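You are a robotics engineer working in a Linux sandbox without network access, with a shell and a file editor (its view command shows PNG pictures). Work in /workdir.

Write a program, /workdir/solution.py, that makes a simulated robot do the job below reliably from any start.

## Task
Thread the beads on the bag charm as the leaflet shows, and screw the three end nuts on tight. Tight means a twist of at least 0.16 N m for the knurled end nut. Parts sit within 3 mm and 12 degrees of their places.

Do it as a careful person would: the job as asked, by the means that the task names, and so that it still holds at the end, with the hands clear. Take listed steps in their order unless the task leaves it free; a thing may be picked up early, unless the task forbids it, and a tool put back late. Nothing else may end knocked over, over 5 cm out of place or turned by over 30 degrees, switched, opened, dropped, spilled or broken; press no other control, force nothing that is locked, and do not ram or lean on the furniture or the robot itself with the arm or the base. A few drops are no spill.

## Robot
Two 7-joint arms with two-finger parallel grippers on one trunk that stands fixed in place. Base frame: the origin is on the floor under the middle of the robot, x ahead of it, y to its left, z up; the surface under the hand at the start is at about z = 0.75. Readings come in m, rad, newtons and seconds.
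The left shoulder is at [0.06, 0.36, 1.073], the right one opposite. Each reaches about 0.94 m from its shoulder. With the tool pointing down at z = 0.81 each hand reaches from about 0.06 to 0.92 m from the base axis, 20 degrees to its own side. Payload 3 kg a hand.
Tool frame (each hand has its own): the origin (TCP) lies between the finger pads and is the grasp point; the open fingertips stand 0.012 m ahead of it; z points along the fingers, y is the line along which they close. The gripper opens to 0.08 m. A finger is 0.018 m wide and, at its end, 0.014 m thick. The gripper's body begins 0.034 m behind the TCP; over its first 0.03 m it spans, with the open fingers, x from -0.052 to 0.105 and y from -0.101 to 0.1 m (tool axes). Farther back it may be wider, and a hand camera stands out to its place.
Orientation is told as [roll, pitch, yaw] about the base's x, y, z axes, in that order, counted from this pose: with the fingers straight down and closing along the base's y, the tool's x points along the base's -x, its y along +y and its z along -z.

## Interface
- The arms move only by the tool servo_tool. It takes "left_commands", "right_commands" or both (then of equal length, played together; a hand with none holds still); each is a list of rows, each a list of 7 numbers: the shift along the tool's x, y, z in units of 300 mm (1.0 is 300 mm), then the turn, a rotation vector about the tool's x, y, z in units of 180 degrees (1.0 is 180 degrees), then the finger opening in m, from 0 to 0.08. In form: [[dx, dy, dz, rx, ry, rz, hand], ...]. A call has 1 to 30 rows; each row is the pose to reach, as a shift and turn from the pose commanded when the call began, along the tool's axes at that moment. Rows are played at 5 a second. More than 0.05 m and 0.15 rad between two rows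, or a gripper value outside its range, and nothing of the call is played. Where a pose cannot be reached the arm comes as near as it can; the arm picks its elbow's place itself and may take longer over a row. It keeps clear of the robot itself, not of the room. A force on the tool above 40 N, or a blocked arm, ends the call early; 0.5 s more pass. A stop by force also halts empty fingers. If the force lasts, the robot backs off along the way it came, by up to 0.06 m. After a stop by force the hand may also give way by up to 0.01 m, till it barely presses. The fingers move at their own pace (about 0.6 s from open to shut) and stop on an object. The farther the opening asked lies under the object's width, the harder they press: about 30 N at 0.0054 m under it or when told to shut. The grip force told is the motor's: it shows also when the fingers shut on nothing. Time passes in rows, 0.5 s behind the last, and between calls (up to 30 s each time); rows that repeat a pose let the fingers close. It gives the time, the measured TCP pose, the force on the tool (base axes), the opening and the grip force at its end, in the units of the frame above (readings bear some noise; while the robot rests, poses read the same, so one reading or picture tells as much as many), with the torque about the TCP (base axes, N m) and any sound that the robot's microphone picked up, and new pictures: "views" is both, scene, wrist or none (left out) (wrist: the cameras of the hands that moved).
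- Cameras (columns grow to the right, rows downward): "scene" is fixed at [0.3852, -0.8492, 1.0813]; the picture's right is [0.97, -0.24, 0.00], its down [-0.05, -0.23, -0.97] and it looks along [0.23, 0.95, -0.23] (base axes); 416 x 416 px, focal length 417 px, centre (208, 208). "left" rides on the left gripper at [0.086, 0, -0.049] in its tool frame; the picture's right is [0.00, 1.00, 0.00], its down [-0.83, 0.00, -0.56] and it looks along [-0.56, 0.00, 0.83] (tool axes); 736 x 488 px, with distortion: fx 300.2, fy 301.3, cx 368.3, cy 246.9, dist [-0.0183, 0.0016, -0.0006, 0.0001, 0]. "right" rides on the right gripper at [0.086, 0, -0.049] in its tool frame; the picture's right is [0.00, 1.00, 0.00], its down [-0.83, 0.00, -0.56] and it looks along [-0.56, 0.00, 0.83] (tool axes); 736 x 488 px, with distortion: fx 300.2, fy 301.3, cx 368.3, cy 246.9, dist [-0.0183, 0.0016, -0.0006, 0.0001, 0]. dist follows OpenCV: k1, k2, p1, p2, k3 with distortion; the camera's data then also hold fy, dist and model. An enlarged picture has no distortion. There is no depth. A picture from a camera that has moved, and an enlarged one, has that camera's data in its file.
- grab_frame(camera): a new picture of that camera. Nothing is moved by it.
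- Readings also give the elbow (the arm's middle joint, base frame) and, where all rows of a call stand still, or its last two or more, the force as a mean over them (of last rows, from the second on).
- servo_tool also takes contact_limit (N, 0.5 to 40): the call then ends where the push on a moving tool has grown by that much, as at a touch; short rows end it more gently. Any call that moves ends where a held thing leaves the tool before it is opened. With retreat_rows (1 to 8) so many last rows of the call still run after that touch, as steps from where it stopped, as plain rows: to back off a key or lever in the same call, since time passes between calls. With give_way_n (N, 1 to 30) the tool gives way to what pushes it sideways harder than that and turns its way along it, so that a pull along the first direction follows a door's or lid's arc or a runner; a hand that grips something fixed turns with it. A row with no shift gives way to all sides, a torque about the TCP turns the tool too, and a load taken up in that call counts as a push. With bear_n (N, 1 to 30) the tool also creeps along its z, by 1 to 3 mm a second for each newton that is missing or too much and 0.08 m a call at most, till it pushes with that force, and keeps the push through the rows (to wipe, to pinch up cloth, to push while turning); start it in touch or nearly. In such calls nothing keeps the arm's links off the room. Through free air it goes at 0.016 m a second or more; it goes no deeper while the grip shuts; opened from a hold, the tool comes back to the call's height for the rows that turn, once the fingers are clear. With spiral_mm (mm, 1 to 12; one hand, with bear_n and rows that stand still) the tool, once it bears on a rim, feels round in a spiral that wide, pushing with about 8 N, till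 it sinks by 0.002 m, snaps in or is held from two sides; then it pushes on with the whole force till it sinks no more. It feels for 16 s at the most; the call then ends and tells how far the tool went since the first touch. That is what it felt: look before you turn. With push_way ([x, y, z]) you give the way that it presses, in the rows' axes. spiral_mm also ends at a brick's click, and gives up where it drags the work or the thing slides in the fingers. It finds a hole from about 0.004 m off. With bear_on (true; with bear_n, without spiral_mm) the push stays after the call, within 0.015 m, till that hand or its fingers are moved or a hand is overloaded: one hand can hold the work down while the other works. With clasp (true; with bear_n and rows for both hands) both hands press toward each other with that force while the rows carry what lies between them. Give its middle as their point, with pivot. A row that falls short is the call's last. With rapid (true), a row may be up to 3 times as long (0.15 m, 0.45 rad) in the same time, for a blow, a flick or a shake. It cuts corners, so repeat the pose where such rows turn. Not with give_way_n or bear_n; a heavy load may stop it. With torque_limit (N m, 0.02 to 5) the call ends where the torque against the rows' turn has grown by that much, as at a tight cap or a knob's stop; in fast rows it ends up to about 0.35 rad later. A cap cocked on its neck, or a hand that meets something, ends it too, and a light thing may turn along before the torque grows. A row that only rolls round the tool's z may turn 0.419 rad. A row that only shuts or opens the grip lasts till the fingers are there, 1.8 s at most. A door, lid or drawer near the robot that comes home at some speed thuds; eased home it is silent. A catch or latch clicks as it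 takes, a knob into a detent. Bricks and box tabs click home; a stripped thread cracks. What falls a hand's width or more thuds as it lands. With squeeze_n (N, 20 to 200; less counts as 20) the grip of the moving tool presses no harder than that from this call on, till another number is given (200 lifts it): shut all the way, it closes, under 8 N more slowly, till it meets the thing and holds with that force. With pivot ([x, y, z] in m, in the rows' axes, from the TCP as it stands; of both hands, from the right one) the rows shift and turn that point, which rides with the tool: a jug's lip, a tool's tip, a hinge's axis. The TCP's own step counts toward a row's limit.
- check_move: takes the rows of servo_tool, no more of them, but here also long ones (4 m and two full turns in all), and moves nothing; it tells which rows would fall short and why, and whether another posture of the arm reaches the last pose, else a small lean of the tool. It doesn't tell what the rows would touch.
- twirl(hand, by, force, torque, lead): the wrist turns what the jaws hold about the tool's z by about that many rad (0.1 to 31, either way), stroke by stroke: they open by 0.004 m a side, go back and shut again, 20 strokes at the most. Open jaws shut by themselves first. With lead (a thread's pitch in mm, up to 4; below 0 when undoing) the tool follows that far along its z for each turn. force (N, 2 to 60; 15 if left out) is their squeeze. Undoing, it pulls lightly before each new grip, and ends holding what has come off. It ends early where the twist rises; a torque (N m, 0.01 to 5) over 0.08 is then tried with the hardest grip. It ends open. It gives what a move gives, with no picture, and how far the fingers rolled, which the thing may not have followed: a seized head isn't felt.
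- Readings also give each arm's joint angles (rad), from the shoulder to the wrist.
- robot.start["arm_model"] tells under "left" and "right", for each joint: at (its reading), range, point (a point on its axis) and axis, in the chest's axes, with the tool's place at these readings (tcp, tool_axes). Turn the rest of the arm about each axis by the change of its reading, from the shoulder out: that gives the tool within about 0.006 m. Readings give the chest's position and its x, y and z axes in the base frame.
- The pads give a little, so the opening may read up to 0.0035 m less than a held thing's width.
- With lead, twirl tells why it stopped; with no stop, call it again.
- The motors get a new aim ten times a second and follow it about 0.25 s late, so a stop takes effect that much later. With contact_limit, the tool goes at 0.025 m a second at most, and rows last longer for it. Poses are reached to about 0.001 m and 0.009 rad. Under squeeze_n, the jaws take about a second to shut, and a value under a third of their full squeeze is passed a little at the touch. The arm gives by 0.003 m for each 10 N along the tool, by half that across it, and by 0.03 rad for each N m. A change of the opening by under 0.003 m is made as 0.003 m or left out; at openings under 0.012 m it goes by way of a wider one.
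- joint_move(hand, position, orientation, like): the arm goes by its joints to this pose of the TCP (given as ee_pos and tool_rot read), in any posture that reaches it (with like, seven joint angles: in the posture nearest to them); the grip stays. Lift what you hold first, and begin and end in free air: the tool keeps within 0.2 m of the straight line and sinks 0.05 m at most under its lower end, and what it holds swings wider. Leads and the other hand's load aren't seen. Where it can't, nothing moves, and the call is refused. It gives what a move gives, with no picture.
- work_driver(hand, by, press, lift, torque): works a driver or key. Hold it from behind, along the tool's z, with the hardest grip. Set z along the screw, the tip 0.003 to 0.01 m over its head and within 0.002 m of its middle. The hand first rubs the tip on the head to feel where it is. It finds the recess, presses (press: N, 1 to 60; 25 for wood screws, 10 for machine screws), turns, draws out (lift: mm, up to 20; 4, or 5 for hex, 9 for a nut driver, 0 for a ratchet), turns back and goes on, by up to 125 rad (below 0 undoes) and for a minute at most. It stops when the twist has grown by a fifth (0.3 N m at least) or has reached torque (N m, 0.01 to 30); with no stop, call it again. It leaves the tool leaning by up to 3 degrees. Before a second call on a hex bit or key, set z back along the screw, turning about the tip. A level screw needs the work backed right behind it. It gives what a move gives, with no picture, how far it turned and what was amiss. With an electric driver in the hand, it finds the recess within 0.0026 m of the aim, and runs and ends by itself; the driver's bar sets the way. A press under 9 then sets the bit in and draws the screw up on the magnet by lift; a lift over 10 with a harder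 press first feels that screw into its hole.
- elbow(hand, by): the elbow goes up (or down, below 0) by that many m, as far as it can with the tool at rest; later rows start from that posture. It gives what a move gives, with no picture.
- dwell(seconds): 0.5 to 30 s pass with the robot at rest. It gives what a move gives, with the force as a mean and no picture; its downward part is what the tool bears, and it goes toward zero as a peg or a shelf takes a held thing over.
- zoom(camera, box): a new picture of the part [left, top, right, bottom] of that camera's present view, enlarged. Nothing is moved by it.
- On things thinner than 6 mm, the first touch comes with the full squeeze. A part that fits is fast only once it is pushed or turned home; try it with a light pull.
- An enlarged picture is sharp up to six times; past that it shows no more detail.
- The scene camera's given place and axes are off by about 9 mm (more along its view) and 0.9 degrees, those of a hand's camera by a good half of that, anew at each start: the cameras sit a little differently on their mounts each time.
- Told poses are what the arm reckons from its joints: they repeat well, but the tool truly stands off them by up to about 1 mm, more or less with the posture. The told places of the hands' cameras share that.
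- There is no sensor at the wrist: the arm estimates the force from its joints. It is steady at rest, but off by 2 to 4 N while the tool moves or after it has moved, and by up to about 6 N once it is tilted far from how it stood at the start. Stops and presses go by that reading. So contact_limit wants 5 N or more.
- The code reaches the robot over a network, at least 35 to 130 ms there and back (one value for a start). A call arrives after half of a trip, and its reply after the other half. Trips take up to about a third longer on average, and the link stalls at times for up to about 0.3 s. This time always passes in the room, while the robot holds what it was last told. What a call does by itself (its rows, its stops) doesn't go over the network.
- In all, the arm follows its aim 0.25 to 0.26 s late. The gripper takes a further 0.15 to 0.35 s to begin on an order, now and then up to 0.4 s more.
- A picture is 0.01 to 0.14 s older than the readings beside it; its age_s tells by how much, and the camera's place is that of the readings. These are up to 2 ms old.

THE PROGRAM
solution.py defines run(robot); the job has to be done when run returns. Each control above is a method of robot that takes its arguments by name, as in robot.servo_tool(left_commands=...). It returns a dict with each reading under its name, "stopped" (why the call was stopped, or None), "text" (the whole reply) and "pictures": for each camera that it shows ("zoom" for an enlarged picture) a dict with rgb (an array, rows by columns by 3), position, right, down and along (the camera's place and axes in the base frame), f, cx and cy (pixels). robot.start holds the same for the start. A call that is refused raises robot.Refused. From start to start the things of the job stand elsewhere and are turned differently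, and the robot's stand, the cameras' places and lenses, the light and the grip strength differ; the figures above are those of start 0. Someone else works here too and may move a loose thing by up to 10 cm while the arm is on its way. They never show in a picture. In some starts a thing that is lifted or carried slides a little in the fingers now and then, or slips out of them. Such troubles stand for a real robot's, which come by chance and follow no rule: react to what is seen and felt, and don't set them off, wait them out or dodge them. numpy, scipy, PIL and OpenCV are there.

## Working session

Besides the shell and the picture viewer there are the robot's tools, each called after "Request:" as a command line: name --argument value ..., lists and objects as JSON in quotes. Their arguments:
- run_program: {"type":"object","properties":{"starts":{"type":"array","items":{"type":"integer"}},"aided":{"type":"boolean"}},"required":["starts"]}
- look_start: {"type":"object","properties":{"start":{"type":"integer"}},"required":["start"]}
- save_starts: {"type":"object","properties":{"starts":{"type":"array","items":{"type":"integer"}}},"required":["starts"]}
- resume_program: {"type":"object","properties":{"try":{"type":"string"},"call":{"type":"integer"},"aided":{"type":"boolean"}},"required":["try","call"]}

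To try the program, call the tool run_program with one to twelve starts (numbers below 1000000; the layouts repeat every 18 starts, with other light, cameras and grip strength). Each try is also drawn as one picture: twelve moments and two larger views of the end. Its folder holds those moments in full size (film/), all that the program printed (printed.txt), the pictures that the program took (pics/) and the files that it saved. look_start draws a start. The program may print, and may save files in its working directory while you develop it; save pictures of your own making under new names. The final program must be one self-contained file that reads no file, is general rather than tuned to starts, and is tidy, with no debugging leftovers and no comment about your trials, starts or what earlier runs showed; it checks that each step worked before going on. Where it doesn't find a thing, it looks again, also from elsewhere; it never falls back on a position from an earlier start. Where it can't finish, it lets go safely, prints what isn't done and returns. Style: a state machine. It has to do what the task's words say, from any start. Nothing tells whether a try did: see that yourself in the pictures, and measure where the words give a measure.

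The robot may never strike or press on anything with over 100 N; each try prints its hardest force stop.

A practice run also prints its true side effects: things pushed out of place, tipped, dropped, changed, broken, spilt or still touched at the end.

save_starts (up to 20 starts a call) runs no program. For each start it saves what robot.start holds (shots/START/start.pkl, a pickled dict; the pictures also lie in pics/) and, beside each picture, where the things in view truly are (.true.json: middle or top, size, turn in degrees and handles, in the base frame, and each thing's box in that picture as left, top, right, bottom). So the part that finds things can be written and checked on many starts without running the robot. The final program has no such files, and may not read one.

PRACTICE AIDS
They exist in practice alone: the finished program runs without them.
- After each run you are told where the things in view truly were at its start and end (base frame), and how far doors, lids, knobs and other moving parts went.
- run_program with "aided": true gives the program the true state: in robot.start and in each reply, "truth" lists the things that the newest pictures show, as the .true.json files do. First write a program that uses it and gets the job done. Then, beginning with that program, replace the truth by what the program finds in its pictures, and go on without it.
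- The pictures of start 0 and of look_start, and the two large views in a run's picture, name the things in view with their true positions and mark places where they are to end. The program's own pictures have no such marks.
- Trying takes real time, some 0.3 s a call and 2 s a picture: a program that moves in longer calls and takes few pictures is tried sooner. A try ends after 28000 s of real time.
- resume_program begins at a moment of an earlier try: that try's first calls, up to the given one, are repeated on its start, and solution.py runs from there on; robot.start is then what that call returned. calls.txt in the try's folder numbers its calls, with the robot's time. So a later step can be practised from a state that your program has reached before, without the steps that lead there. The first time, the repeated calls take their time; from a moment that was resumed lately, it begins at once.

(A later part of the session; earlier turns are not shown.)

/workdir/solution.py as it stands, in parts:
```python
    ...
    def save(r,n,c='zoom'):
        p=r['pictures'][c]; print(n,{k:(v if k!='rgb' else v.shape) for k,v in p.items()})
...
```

View /workdir/runs/003_start0/film.png

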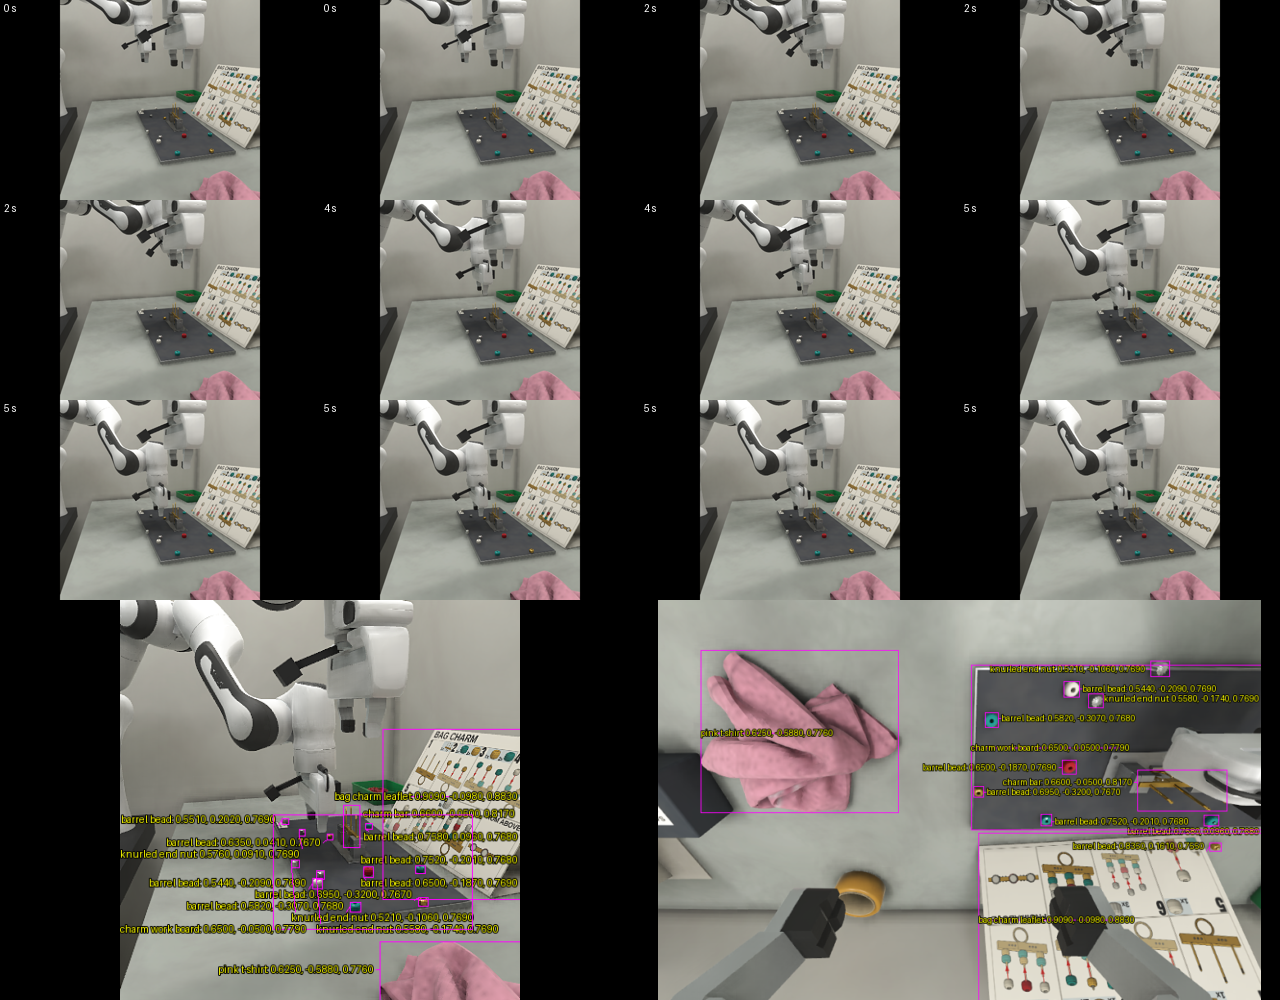

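```bash
cd /workdir; python3 -c "
from PIL import Image
p='runs/003_start0/pics/'
a=Image.open(p+'006_zoom.png').rotate(180).resize((1472,972),Image.LANCZOS); a.save('dev/v1.png')
ims=[Image.open(p+n+'.png') for n in ['005_left','007_left','008_zoom','010_zoom']]
W=Image.new('RGB',(1472,976))
for i,m in enumerate(ims): W.paste(m.rotate(180),((i%2)*736,(i//2)*488))
W.save('dev/v2.png')
"
```

```text
(no output)
```

View /workdir/dev/v1.png

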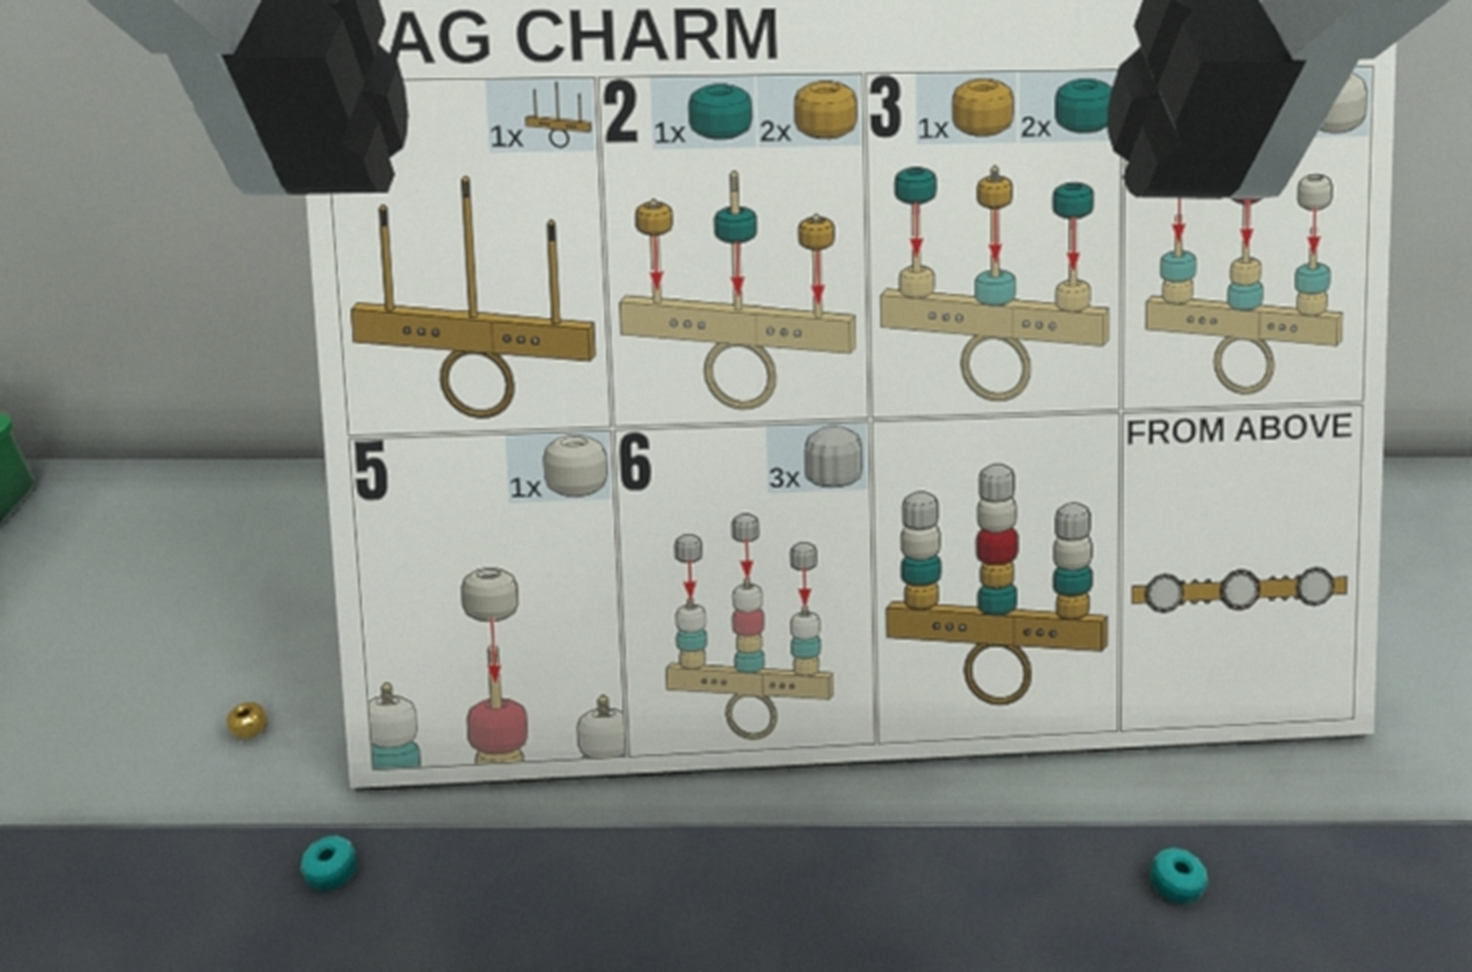

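View /workdir/dev/v2.png

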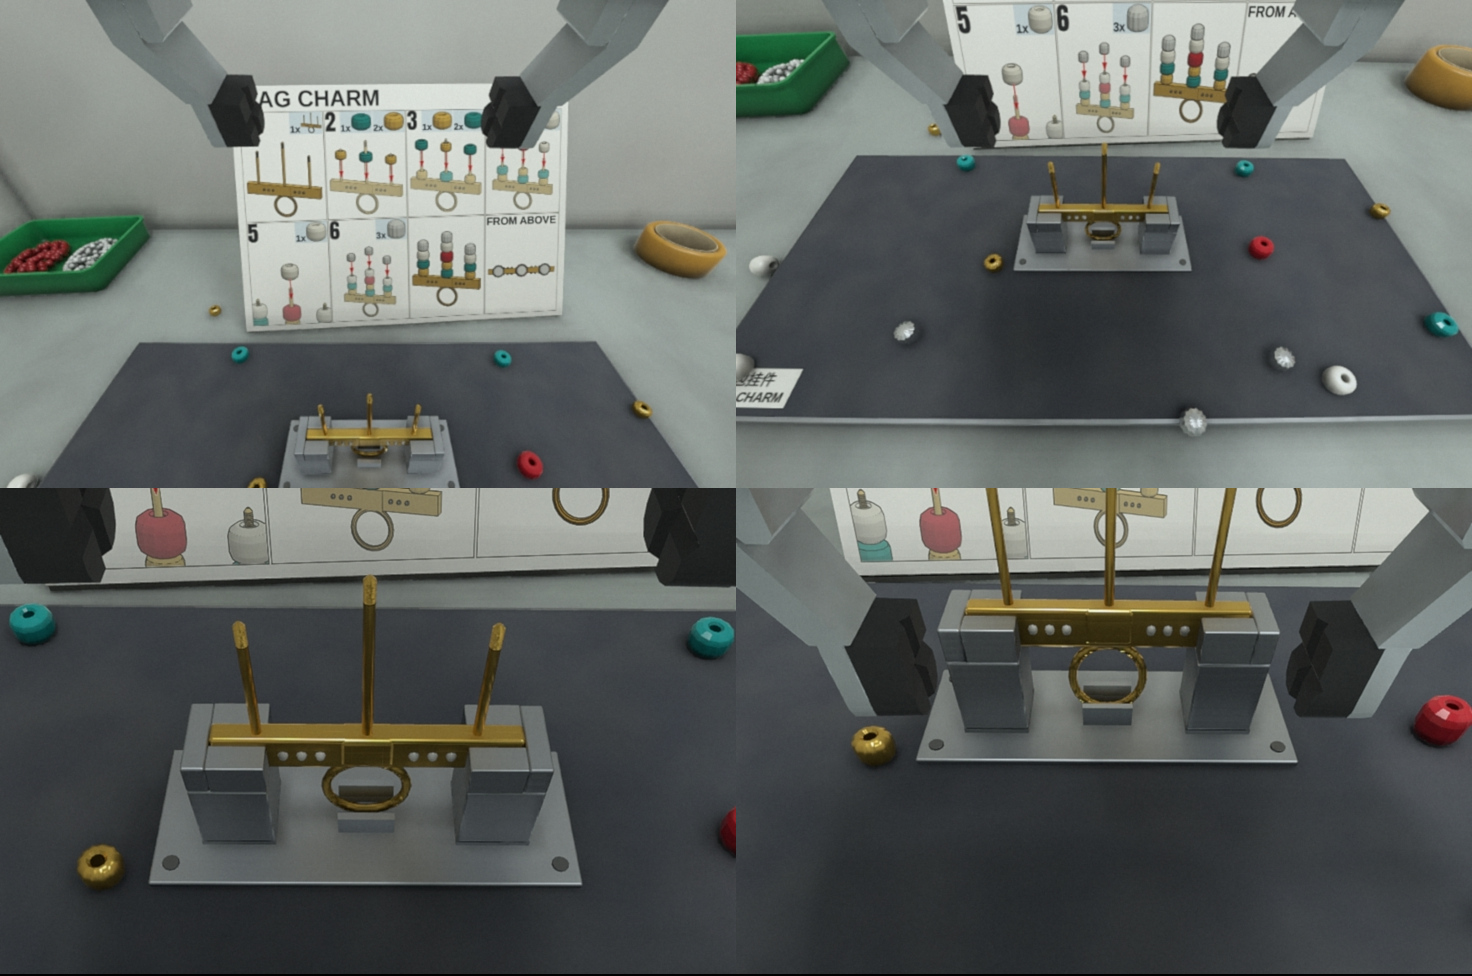

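```bash
cd /workdir; python3 -c "
from PIL import Image
import pickle
W=Image.new('RGB',(416*4,416*3))
W2=Image.new('RGB',(416*3,416*2))
for s in range(18):
    st=pickle.load(open(f'shots/{s}/start.pkl','rb'))
    m=Image.fromarray(st['pictures']['scene']['rgb'])
    if s<12: W.paste(m,((s%4)*416,(s//4)*416))
    else: W2.paste(m,(((s-12)%3)*416,((s-12)//3)*416))
W.save('dev/v1.png'); W2.save('dev/v2.png')
"
```

```text
(no output)
```

View /workdir/dev/v1.png

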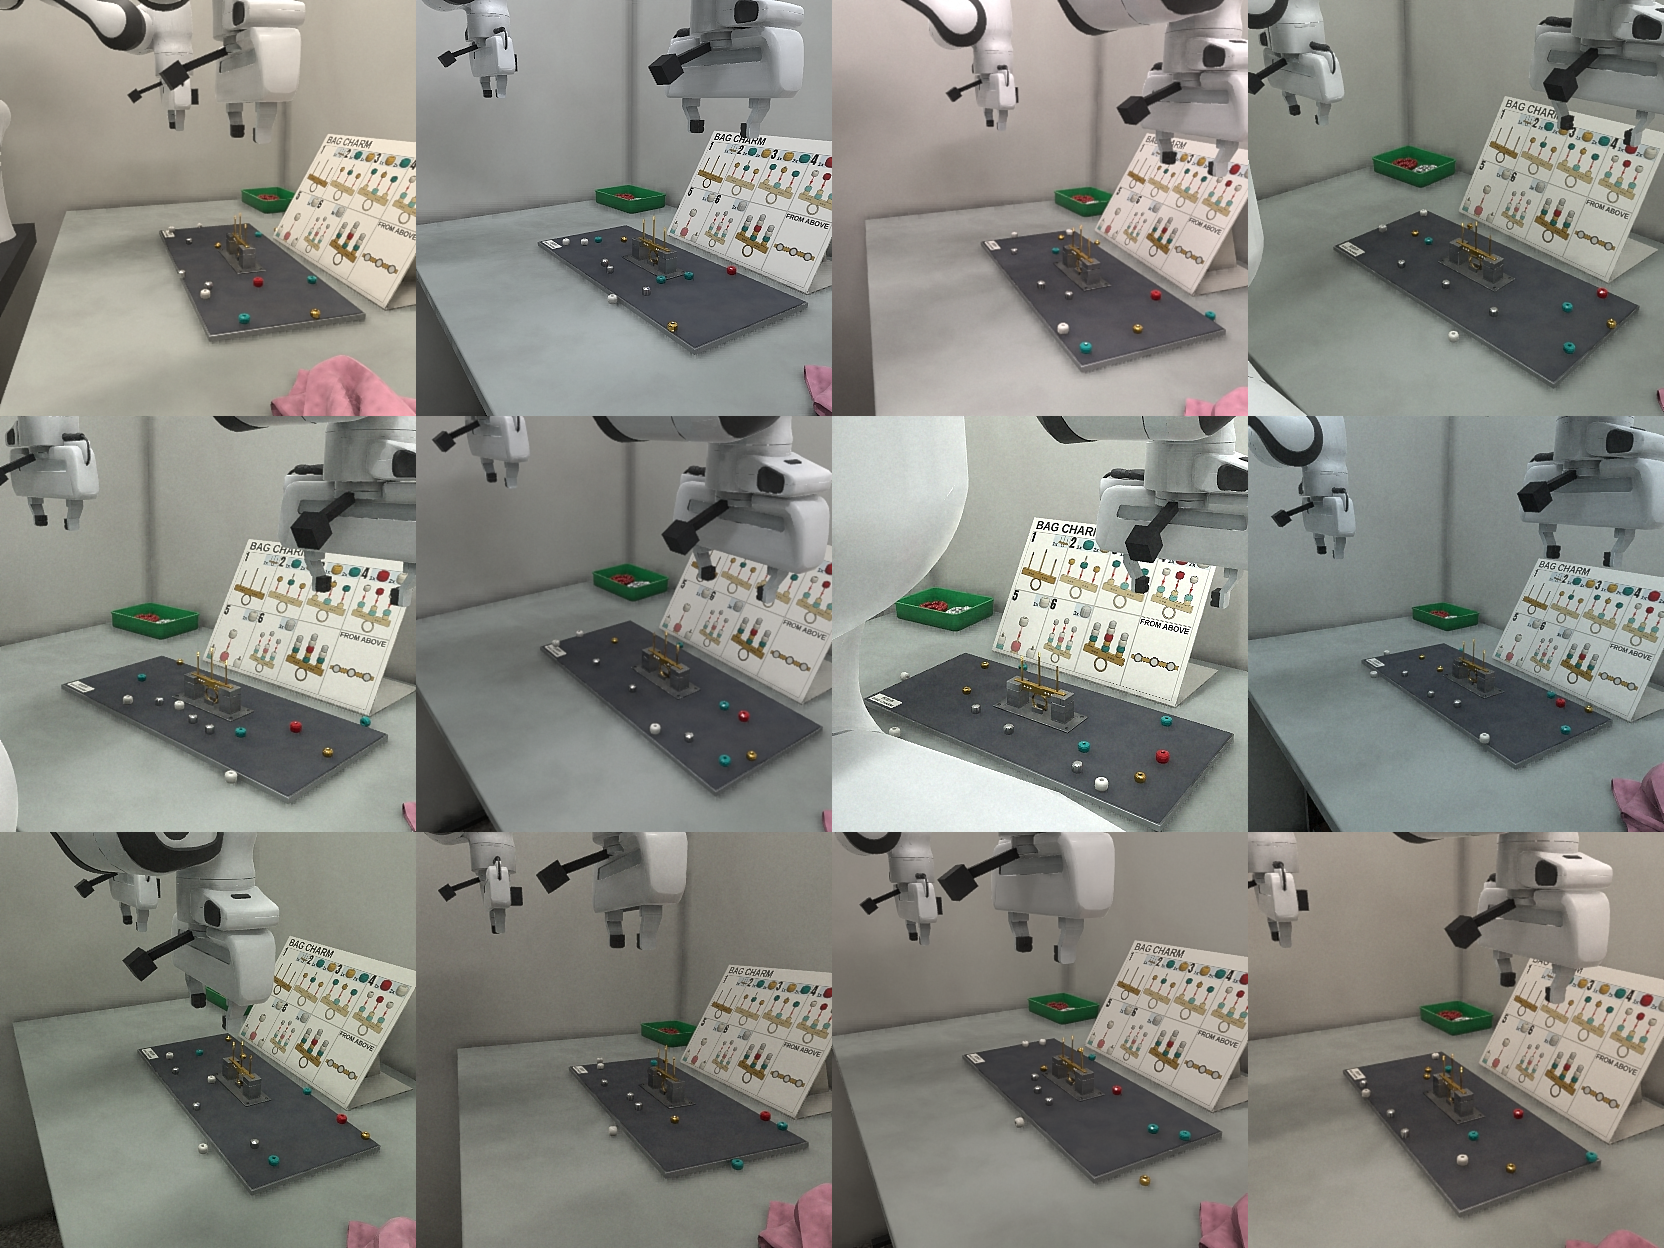

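View /workdir/dev/v2.png

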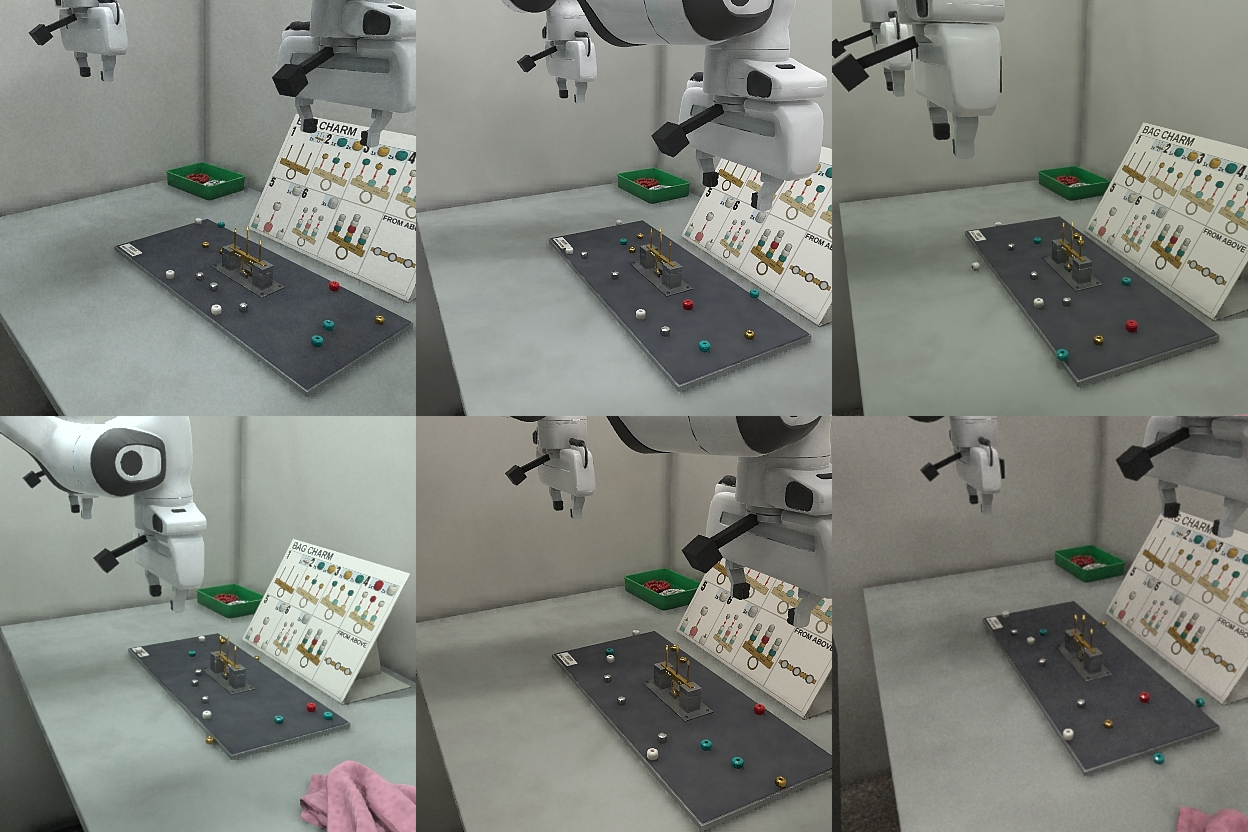

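```bash
cd /workdir; cat > dev/base.py <<'E'
import numpy as np, pickle, os
from scipy.spatial.transform import Rotation as Rot
R0=np.diag([-1.,1,-1])
def rot(r): return Rot.from_euler('xyz',r).as_matrix()@R0
def ori(yaw=0,lean=0): return Rot.from_euler('ZY',[np.radians(yaw),-np.radians(lean)]).as_matrix()@R0
class Dev:
    def __init__(s,robot):
        s.r=robot; s.cur=robot.start; s.log=[]; s.g={k:robot.start[k+'_finger_gap'] for k in('left','right')}
        s.g={k:min(v,0.08) for k,v in s.g.items()}
    def pose(s,h): return np.array(s.cur[h+'_ee_pos']),rot(s.cur[h+'_tool_rot'])
    def note(s,r,h,tag=''):
        s.cur=r
        print(tag,'t',r['time_s'],h,r[h+'_ee_pos'],r[h+'_tool_rot'],'F',r[h+'_wrist_force'],'T',r[h+'_ft_torque'],'gap',r[h+'_finger_gap'],r[h+'_grip_force'],r['stopped'])
        extra=[l for l in r['text'].split('\n') if not l.startswith(('left','right','chest','time_s'))]
        if extra: print('   ',extra)
    def go(s,h,p=None,R=None,g=None,step=0.04,hold=0,tag='',**kw):
        p0,Ra=s.pose(h)
        if g is not None: s.g[h]=g
        d=np.zeros(3) if p is None else Ra.T@(np.array(p)-p0)
        w=np.zeros(3) if R is None else Rot.from_matrix(Ra.T@R).as_rotvec()
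        n=int(max(np.linalg.norm(d)/step,np.linalg.norm(w)/0.12))+1
        rows=[list(d*(i+1)/n/0.3)+list(w*(i+1)/n/np.pi)+[s.g[h]] for i in range(n)]
        rows+=[rows[-1]]*hold
        r=s.r.servo_tool(**{h+'_commands':[[float(v) for v in x] for x in rows]},**kw)
        s.note(r,h,tag); return r
    def snap(s,cam,tag,box=None,at=None,half=None):
        if at is not None:
            c=s.camera(cam); q=c[1].T@(np.array(at)-c[0]); u=c[3]+c[2]*q[0]/q[2]; v=c[4]+c[2]*q[1]/q[2]
            hw=half; hh=half*488/736 if cam!='scene' else half
            W,H=(736,488) if cam!='scene' else (416,416)
            u=np.clip(u,hw,W-hw); v=np.clip(v,hh,H-hh)
            box=[int(u-hw),int(v-hh),int(u+hw),int(v+hh)]
        r=s.r.grab_frame(camera=cam) if box is None else s.r.zoom(camera=cam,box=box)
        p=list(r['pictures'].values())[0]
        s.log.append(dict(tag=tag,cam=cam,box=box,pic=p,state={k:v for k,v in s.cur.items() if k not in('pictures','text','arm_model')},truth=r.get('truth')))
        return p
    def camera(s,cam):
        st=s.r.start; p=st['pictures'][cam]; Rc=np.array([p['right'],p['down'],p['along']]).T
        if cam=='scene': return p['position'],Rc,p['f'],p['cx'],p['cy']
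        Rt=rot(st[cam+'_tool_rot']); t=Rt.T@(p['position']-np.array(st[cam+'_ee_pos'])); M=Rt.T@Rc
        q,R=s.pose(cam); return q+R@t,R@M,p['f'],p['cx'],p['cy']
    def save(s): pickle.dump(s.log,open('log.pkl','wb'))
E
cat dev/base.py > solution.py; cat >> solution.py <<'E'
def run(robot):
    print(os.getcwd(), os.path.exists('/workdir/dev/base.py'))
    d=Dev(robot)
    print(robot.start['truth'])
    r=robot.check_move(left_commands=[[-1.3,0,0.5,0,0,0,0.08]]); print({k:v for k,v in r.items()})
    r=robot.check_move(left_commands=[[-0.3,0,0.5,0,0,0,0.08]]); print({k:v for k,v in r.items()})
    # fingers against the table
    d.go('left',[0.45,0.30,0.90],ori(0,-10))
    for g in (0.08,0.05,0.02,0.0):
        d.go('left',g=g,hold=4)
        d.snap('left',f'fing{g}')
        d.snap('left',f'fingz{g}',box=[368-185,290,368+185,488])
    d.snap('left','fingzz',box=[368-75,330,368+75,430])
    d.go('left',g=0.08,hold=2)
    # right hand looks at the left hand from the side
    d.go('left',[0.50,0.10,0.95],ori(0,0),g=0.02,hold=3)
    d.go('right',[0.50,-0.22,1.0],ori(90,45))
    d.snap('right','side'); d.snap('right','sidez',at=[0.48,0.10,0.99],half=150)
    d.snap('scene','sides',at=[0.48,0.10,1.0],half=50)
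    d.go('left',[0.50,0.10,0.95],ori(-90,0))
    d.snap('right','front'); d.snap('right','frontz',at=[0.50,0.10,0.97],half=70)
    d.go('left',[0.50,0.10,0.95],ori(0,0),g=0.08)
    d.go('right',[0.50,-0.30,1.05],ori(0,0))
    # pins
    for p in ([0.66,-0.05,0.89],[0.62,-0.05,0.87],[0.70,-0.05,0.89],[0.74,-0.05,0.90]):
        d.go('left',[d.pose('left')[0][0],d.pose('left')[0][1],0.92],ori(0,0))
        d.go('left',[p[0],p[1],0.92],ori(0,0)); d.go('left',p,ori(0,0))
        d.snap('left','pins'); d.snap('left','pinsz',at=[0.66,-0.05,0.84],half=170); d.snap('left','tip',at=[0.66,-0.05,0.865],half=61)
    # parts
    d.go('left',[0.66,0.05,0.93],ori(0,0))
    for n,q in (('gold',[0.635,0.041,0.767]),('nut',[0.576,0.091,0.769]),('white',[0.551,0.202,0.769]),('side',[0.637,0.246,0.758]),('teal',[0.758,0.096,0.768])):
        for o in ([0.03,0,0.06],[0,0,0.05] if n=='gold' else [-0.02,0,0.025]):
            d.go('left',np.array(q)+o,ori(0,0)); d.snap('left',n,at=q,half=61)
        d.go('left',np.array(q)+[0,0,0.08],ori(0,0))
    d.save()
E
```

```text
(no output)
```

Request:
run_program --starts '[0]' --aided true

```text
start 0: the program ran to its end; ended at 59 s after 77 calls; force stops 1, the hardest at 71 N; side effects: none; picture: runs/004_start0/film.png
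truly, at the start (base frame, m): barrel bead middle [0.835, 0.161, 0.755], turned -72.0 degrees; barrel bead middle [0.752, -0.201, 0.768], turned 118.0 degrees; barrel bead middle [0.637, 0.246, 0.758], turned -179.0 degrees; barrel bead middle [0.582, -0.307, 0.768], turned 122.0 degrees; barrel bead middle [0.635, 0.041, 0.767], turned -94.0 degrees; barrel bead middle [0.65, -0.187, 0.769], turned -7.0 degrees; barrel bead middle [0.551, 0.202, 0.769], turned 172.0 degrees; barrel bead middle [0.695, -0.32, 0.767], turned -174.0 degrees; barrel bead middle [0.758, 0.096, 0.768], turned 175.0 degrees; barrel bead middle [0.544, -0.209, 0.769], turned -35.0 degrees; knurled end nut middle [0.576, 0.091, 0.769], turned 75.0 degrees; knurled end nut middle [0.521, -0.106, 0.769], turned -134.0 degrees; knurled end nut middle [0.558, -0.174, 0.769], turned 31.0 degrees; charm bar middle [0.66, -0.05, 0.817], turned -90.0 degrees; charm work board middle [0.65, -0.05, 0.779], turned -90.0 degrees; pink t-shirt middle [0.625, -0.588, 0.776], its own corners (two of the hem, then the upper outer ends) [[0.57, -0.611, 0.756], [0.596, -0.564, 0.752], [0.634, -0.621, 0.751], [0.624, -0.442, 0.757]], the middle of its top edge [0.665, -0.55, 0.752], 20% lying open
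truly, at the end (base frame, m): barrel bead middle [0.835, 0.161, 0.755], turned -72.0 degrees; barrel bead middle [0.752, -0.201, 0.768], turned 118.0 degrees; barrel bead middle [0.582, -0.307, 0.768], turned 122.0 degrees; barrel bead middle [0.635, 0.041, 0.767], turned -94.0 degrees; barrel bead middle [0.65, -0.187, 0.769], turned -7.0 degrees; barrel bead middle [0.551, 0.202, 0.769], turned 172.0 degrees; barrel bead middle [0.695, -0.32, 0.767], turned -174.0 degrees; barrel bead middle [0.758, 0.096, 0.768], turned 175.0 degrees; barrel bead middle [0.544, -0.209, 0.769], turned -35.0 degrees; knurled end nut middle [0.576, 0.091, 0.769], turned 75.0 degrees; knurled end nut middle [0.521, -0.106, 0.769], turned -134.0 degrees; knurled end nut middle [0.558, -0.174, 0.769], turned 31.0 degrees; charm bar middle [0.66, -0.051, 0.817], turned -90.0 degrees; charm work board middle [0.65, -0.05, 0.779], turned -90.0 degrees; bag charm leaflet middle [0.909, -0.098, 0.883], turned -86.0 degrees; sample bead tub middle [0.94, 0.45, 0.772], turned -86.0 degrees
force on the tool passed its limit at 71 N (the readings are from after the stop); the commanded pose is now the measured one
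    ['stops so far: 1, the hardest at 71 N', 'stopped in row 1 (left hand): the force on the tool passed its limit at 71 N (the readings are from after the stop); the commanded pose is now the measured one']
 t 45.6 left [0.6353, 0.0421, 0.8476] [0.007, 0.002, -0.002] F [-1.0, 0.5, -0.1] T [-0.06, -0.04, -0.21] gap 0.0798 0.1 None
    ['stops so far: 1, the hardest at 71 N']
 t 46.7 left [0.6056, 0.0913, 0.8291] [0.003, 0.0, -0.003] F [-0.3, 0.2, -0.9] T [-0.05, 0.11, -0.11] gap 0.0798 0.0 None
    ['stops so far: 1, the hardest at 71 N']
 t 47.7 left [0.5565, 0.0909, 0.7938] [0.003, -0.002, -0.002] F [0.4, 0.6, -2.0] T [0.0, 0.15, -0.1] gap 0.0798 0.1 None
    ['stops so far: 1, the hardest at 71 N']
 t 48.7 left [0.5754, 0.0906, 0.8495] [-0.001, 0.0, 0.004] F [-0.8, 2.6, -0.5] T [-0.14, 0.12, -0.12] gap 0.0798 0.0 None
    ['stops so far: 1, the hardest at 71 N']
 t 49.9 left [0.5819, 0.2011, 0.829] [-0.005, -0.002, 0.002] F [-0.1, -0.7, -0.2] T [0.0, 0.0, -0.07] gap 0.0798 0.1 None
    ['stops so far: 1, the hardest at 71 N']
 t 50.9 left [0.5311, 0.2034, 0.7929] [-0.002, -0.002, 0.004] F [1.1, 1.6, 0.2] T [-0.26, 0.09, 0.0] gap 0.0798 0.0 None
    ['stops so far: 1, the hardest at 71 N']
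 t 52.0 left [0.5509, 0.2012, 0.8497] [0.009, 0.006, -0.005] F [-0.8, 1.7, 0.2] T [-0.17, -0.2, -0.23] gap 0.0798 0.0 None
    ['stops so far: 1, the hardest at 71 N']
 t 53.3 left [0.6671, 0.2463, 0.818] [-0.004, -0.002, 0.0] F [1.4, 0.9, 0.8] T [-0.3, 0.22, -0.11] gap 0.0798 0.2 None
    ['stops so far: 1, the hardest at 71 N']
 t 54.3 left [0.6166, 0.2458, 0.7827] [0.0, 0.0, 0.002] F [0.0, 0.3, -1.4] T [-0.21, 0.07, -0.15] gap 0.0798 0.1 None
    ['stops so far: 1, the hardest at 71 N']
 t 55.4 left [0.6372, 0.2458, 0.8384] [0.0, 0.002, 0.002] F [-1.8, -0.6, -0.4] T [0.0, -0.19, -0.09] gap 0.0798 0.1 None
    ['stops so far: 1, the hardest at 71 N']
 t 57.1 left [0.7877, 0.0955, 0.8276] [0.002, 0.002, -0.007] F [-0.1, -0.8, 0.1] T [0.02, 0.02, -0.09] gap 0.0798 0.0 None
    ['stops so far: 1, the hardest at 71 N']
 t 58.3 left [0.7376, 0.0956, 0.7935] [0.0, -0.003, 0.002] F [-1.1, 0.0, -0.2] T [0.02, -0.23, -0.13] gap 0.0798 0.1 None
    ['stops so far: 1, the hardest at 71 N']
 t 59.3 left [0.7589, 0.096, 0.8484] [0.0, -0.002, 0.002] F [0.1, -0.1, -0.5] T [-0.03, -0.03, -0.26] gap 0.0798 0.1 None
    ['stops so far: 1, the hardest at 71 N']
```

```bash
cd /workdir; cut -c1-420 runs/004_start0/printed.txt | head -42; cat > dev/mont.py <<'E'
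import sys,pickle,numpy as np
from PIL import Image,ImageDraw
def mont(items,out='dev/v1.png',cols=2,size=(736,488),rot=True):
    n=len(items); W=Image.new('RGB',(size[0]*cols,size[1]*((n+cols-1)//cols)))
    for i,(t,a) in enumerate(items):
        m=Image.fromarray(a) if isinstance(a,np.ndarray) else a
        if rot and m.size[0]!=m.size[1]: m=m.rotate(180)
        k=min(size[0]/m.size[0],size[1]/m.size[1]); m=m.resize((int(m.size[0]*k),int(m.size[1]*k)),Image.LANCZOS)
        ImageDraw.Draw(m).text((4,4),str(t),fill=(255,255,0))
        W.paste(m,((i%cols)*size[0],(i//cols)*size[1]))
    W.save(out)
if __name__=='__main__':
    L=pickle.load(open(sys.argv[1]+'/log.pkl','rb'))
    if len(sys.argv)==2:
        for i,e in enumerate(L): print(i,e['tag'],e['cam'],e['box'])
    else:
        idx=eval(sys.argv[2]); cols=int(sys.argv[4]) if len(sys.argv)>4 else 2
        size=(1472//cols,976//cols) if cols>2 else (736,488)
        mont([(f"{i} {L[i]['tag']}",L[i]['pic']['rgb']) for i in idx],sys.argv[3],cols,size)
E
ls runs/004_start0; python3 dev/mont.py runs/004_start0; python3 dev/mont.py runs/004_start0 "[0,1,5,8]" dev/v1.png;  python3 dev/mont.py runs/004_start0 "[10,11,12,13]" dev/v2.png
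```

```text
/workdir/runs/004_start0 True
[{'name': 'barrel bead', 'centre': [0.835, 0.161, 0.755], 'size': [0.015, 0.015, 0.011], 'yaw': -72.0, 'tilt': 0, 'foot_top_z': [0.75, 0.761]}, {'name': 'barrel bead', 'centre': [0.752, -0.201, 0.768], 'size': [0.018, 0.018, 0.012], 'yaw': 118.0, 'tilt': 0, 'foot_top_z': [0.762, 0.774]}, {'name': 'barrel bead', 'centre': [0.637, 0.246, 0.758], 'size': [0.017, 0.017, 0.014], 'yaw': -179.0, 'tilt': 90, 'foot_top_z': [0
{'stopped': None, 'text': 'left hand would fall short: row 1 (row 1: the arm is stretched; short by 0.129 m and 0.0 rad; no clear posture reaches the last pose from here)', 'left hand would fall short': 'row 1 (row 1: the arm is stretched; short by 0.129 m and 0.0 rad; no clear posture reaches the last pose from here)', 'truth': [{'name': 'barrel bead', 'centre': [0.835, 0.161, 0.755], 'size': [0.015, 0.015, 0.011], 
{'stopped': None, 'text': 'every row is in reach', 'every row is in reach': '', 'truth': [{'name': 'barrel bead', 'centre': [0.835, 0.161, 0.755], 'size': [0.015, 0.015, 0.011], 'yaw': -72.0, 'tilt': 0, 'foot_top_z': [0.75, 0.761]}, {'name': 'barrel bead', 'centre': [0.752, -0.201, 0.768], 'size': [0.018, 0.018, 0.012], 'yaw': 118.0, 'tilt': 0, 'foot_top_z': [0.762, 0.774]}, {'name': 'barrel bead', 'centre': [0.637, 
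 t 2.1 left [0.4493, 0.3005, 0.9004] [-0.003, 0.178, -0.004] F [-0.6, 0.7, -0.3] T [-0.1, 0.09, -0.09] gap 0.0801 0.1 None
 t 3.7 left [0.4495, 0.3, 0.9008] [0.0, 0.178, -0.002] F [-1.0, 0.7, 0.3] T [-0.1, 0.04, -0.15] gap 0.0801 0.0 None
 t 5.8 left [0.4496, 0.3, 0.9003] [0.0, 0.178, -0.002] F [0.5, 0.3, -0.5] T [-0.05, 0.25, -0.24] gap 0.05 0.0 None
 t 7.9 left [0.4496, 0.3, 0.9003] [0.0, 0.178, -0.002] F [0.6, 0.3, -0.5] T [-0.05, 0.25, -0.24] gap 0.0199 0.0 None
 t 9.8 left [0.4496, 0.3, 0.9003] [0.0, 0.178, -0.002] F [0.5, 0.3, -0.5] T [-0.05, 0.24, -0.25] gap 0.0 23.5 None
 t 11.8 left [0.4496, 0.3001, 0.9003] [0.0, 0.178, -0.002] F [0.5, 0.3, -0.6] T [-0.05, 0.25, -0.24] gap 0.0794 0.1 None
 t 14.1 left [0.5002, 0.0997, 0.9501] [0.002, -0.003, 0.003] F [-0.3, 0.0, 0.6] T [-0.12, 0.1, -0.14] gap 0.0203 0.1 None
 t 17.7 right [0.5001, -0.22, 0.9994] [-0.005, -0.785, 1.576] F [0.0, -0.9, -0.7] T [0.19, -0.11, -0.23] gap 0.0801 0.0 None
 t 21.3 left [0.5005, 0.1002, 0.95] [-0.002, -0.002, -1.571] F [-1.6, 1.0, 1.4] T [-0.1, -0.06, -0.2] gap 0.0203 0.1 None
 t 24.8 left [0.4997, 0.0997, 0.9499] [0.0, -0.004, 0.002] F [0.0, 0.5, 1.4] T [0.01, 0.05, -0.03] gap 0.0798 0.1 None
 t 28.3 right [0.5008, -0.2998, 1.0504] [-0.005, 0.005, 0.0] F [0.7, -0.9, -0.7] T [-0.01, 0.01, -0.16] gap 0.0801 0.0 None
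 t 29.1 left [0.4997, 0.0995, 0.9204] [0.0, -0.003, -0.002] F [-2.2, -0.3, -0.3] T [-0.12, -0.16, -0.17] gap 0.0798 0.2 None
 t 30.9 left [0.6606, -0.0487, 0.9187] [0.004, 0.007, 0.0] F [-0.2, 0.4, -1.8] T [-0.22, 0.05, -0.24] gap 0.0798 0.1 None
 t 31.8 left [0.6598, -0.0507, 0.8897] [-0.002, -0.007, 0.0] F [0.3, 1.8, 0.4] T [-0.29, 0.13, -0.21] gap 0.0798 0.0 None
 t 32.7 left [0.66, -0.0506, 0.9198] [0.002, 0.004, 0.0] F [1.3, 1.1, -2.3] T [-0.24, 0.17, 0.13] gap 0.0798 0.1 None
 t 33.7 left [0.6202, -0.0497, 0.9202] [0.0, 0.0, 0.0] F [1.5, 0.1, 0.3] T [0.0, 0.25, -0.09] gap 0.0798 0.0 None
 t 34.7 left [0.6196, -0.0503, 0.8702] [0.002, 0.002, 0.0] F [0.4, 0.8, -0.6] T [0.03, -0.13, -0.15] gap 0.0798 0.1 None
 t 35.8 left [0.6194, -0.0506, 0.9203] [0.0, 0.002, 0.0] F [1.4, 0.0, -0.2] T [0.0, 0.05, -0.33] gap 0.0798 0.0 None
 t 37.0 left [0.7006, -0.0494, 0.9207] [-0.01, -0.002, -0.001] F [-1.3, 1.0, 0.0] T [-0.08, -0.17, -0.08] gap 0.0798 0.0 None
 t 37.8 left [0.7, -0.0497, 0.8903] [0.005, 0.0, 0.005] F [-0.1, -0.7, 2.4] T [0.11, 0.12, -0.03] gap 0.0798 0.0 None
 t 38.9 left [0.6994, -0.0496, 0.919] [-0.002, 0.0, -0.002] F [-1.0, -0.4, -0.7] T [-0.01, -0.04, -0.05] gap 0.0798 0.0 None
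 t 40.0 left [0.7407, -0.0499, 0.9199] [-0.002, 0.001, -0.002] F [-0.5, -1.1, -1.4] T [0.18, 0.1, -0.08] gap 0.0798 0.0 None
 t 40.7 left [0.7398, -0.0498, 0.9008] [-0.002, 0.0, -0.002] F [-0.1, -0.8, 1.2] T [-0.05, 0.06, -0.21] gap 0.0798 0.0 None
 t 42.3 left [0.6589, 0.049, 0.9293] [0.003, -0.004, 0.007] F [0.1, 0.1, -0.7] T [-0.19, 0.07, -0.1] gap 0.0798 0.1 None
 t 43.5 left [0.6686, 0.0448, 0.8371] [-0.026, -0.007, -0.003] F [-3.8, 12.4, 17.6] T [-1.55, 0.17, -0.42] gap 0.078 0.0 None
 t 44.6 left [0.645, 0.0475, 0.822] [-0.04, -0.005, 0.028] F [0.6, 0.3, 0.3] T [-0.01, 0.12, -0.15] gap 0.0798 0.1 stopped in row 1 (left hand): the force on the tool passed its limit at 71 N (the readings are from after the stop); the commanded pose is now the measured one
    ['stops so far: 1, the hardest at 71 N', 'stopped in row 1 (left hand): the force on the tool passed its limit at 71 N (the readings are from after the stop); the commanded pose is now the measured one']
 t 45.6 left [0.6353, 0.0421, 0.8476] [0.007, 0.002, -0.002] F [-1.0, 0.5, -0.1] T [-0.06, -0.04, -0.21] gap 0.0798 0.1 None
    ['stops so far: 1, the hardest at 71 N']
 t 46.7 left [0.6056, 0.0913, 0.8291] [0.003, 0.0, -0.003] F [-0.3, 0.2, -0.9] T [-0.05, 0.11, -0.11] gap 0.0798 0.0 None
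    ['stops so far: 1, the hardest at 71 N']
 t 47.7 left [0.5565, 0.0909, 0.7938] [0.003, -0.002, -0.002] F [0.4, 0.6, -2.0] T [0.0, 0.15, -0.1] gap 0.0798 0.1 None
    ['stops so far: 1, the hardest at 71 N']
 t 48.7 left [0.5754, 0.0906, 0.8495] [-0.001, 0.0, 0.004] F [-0.8, 2.6, -0.5] T [-0.14, 0.12, -0.12] gap 0.0798 0.0 None
    ['stops so far: 1, the hardest at 71 N']
 t 49.9 left [0.5819, 0.2011, 0.829] [-0.005, -0.002, 0.002] F [-0.1, -0.7, -0.2] T [0.0, 0.0, -0.07] gap 0.0798 0.1 None
    ['stops so far: 1, the hardest at 71 N']
 t 50.9 left [0.5311, 0.2034, 0.7929] [-0.002, -0.002, 0.004] F [1.1, 1.6, 0.2] T [-0.26, 0.09, 0.0] gap 0.0798 0.0 None
calls.txt
film
film.png
log.pkl
pics
printed.txt
solution.py
0 fing0.08 left None
1 fingz0.08 left [183, 290, 553, 488]
2 fing0.05 left None
3 fingz0.05 left [183, 290, 553, 488]
4 fing0.02 left None
5 fingz0.02 left [183, 290, 553, 488]
6 fing0.0 left None
7 fingz0.0 left [183, 290, 553, 488]
8 fingzz left [293, 330, 443, 430]
9 side right None
10 sidez right [232, 218, 532, 417]
11 sides scene [99, 95, 199, 195]
12 front right None
13 frontz right [298, 255, 438, 348]
14 pins left None
15 pinsz left [201, 171, 541, 396]
16 tip left [310, 289, 432, 370]
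17 pins left None
18 pinsz left [199, 262, 539, 488]
19 tip left [309, 399, 431, 480]
20 pins left None
21 pinsz left [199, 86, 539, 311]
22 tip left [308, 195, 430, 276]
23 pins left None
24 pinsz left [199, 0, 539, 225]
25 tip left [309, 36, 431, 117]
26 gold left [303, 151, 425, 232]
27 gold left [299, 216, 421, 297]
28 nut left [307, 171, 429, 252]
29 nut left [308, 321, 430, 402]
30 white left [311, 168, 433, 249]
31 white left [304, 323, 426, 404]
32 side left [308, 170, 430, 251]
33 side left [308, 323, 430, 404]
34 teal left [309, 172, 431, 253]
35 teal left [309, 321, 431, 402]
```

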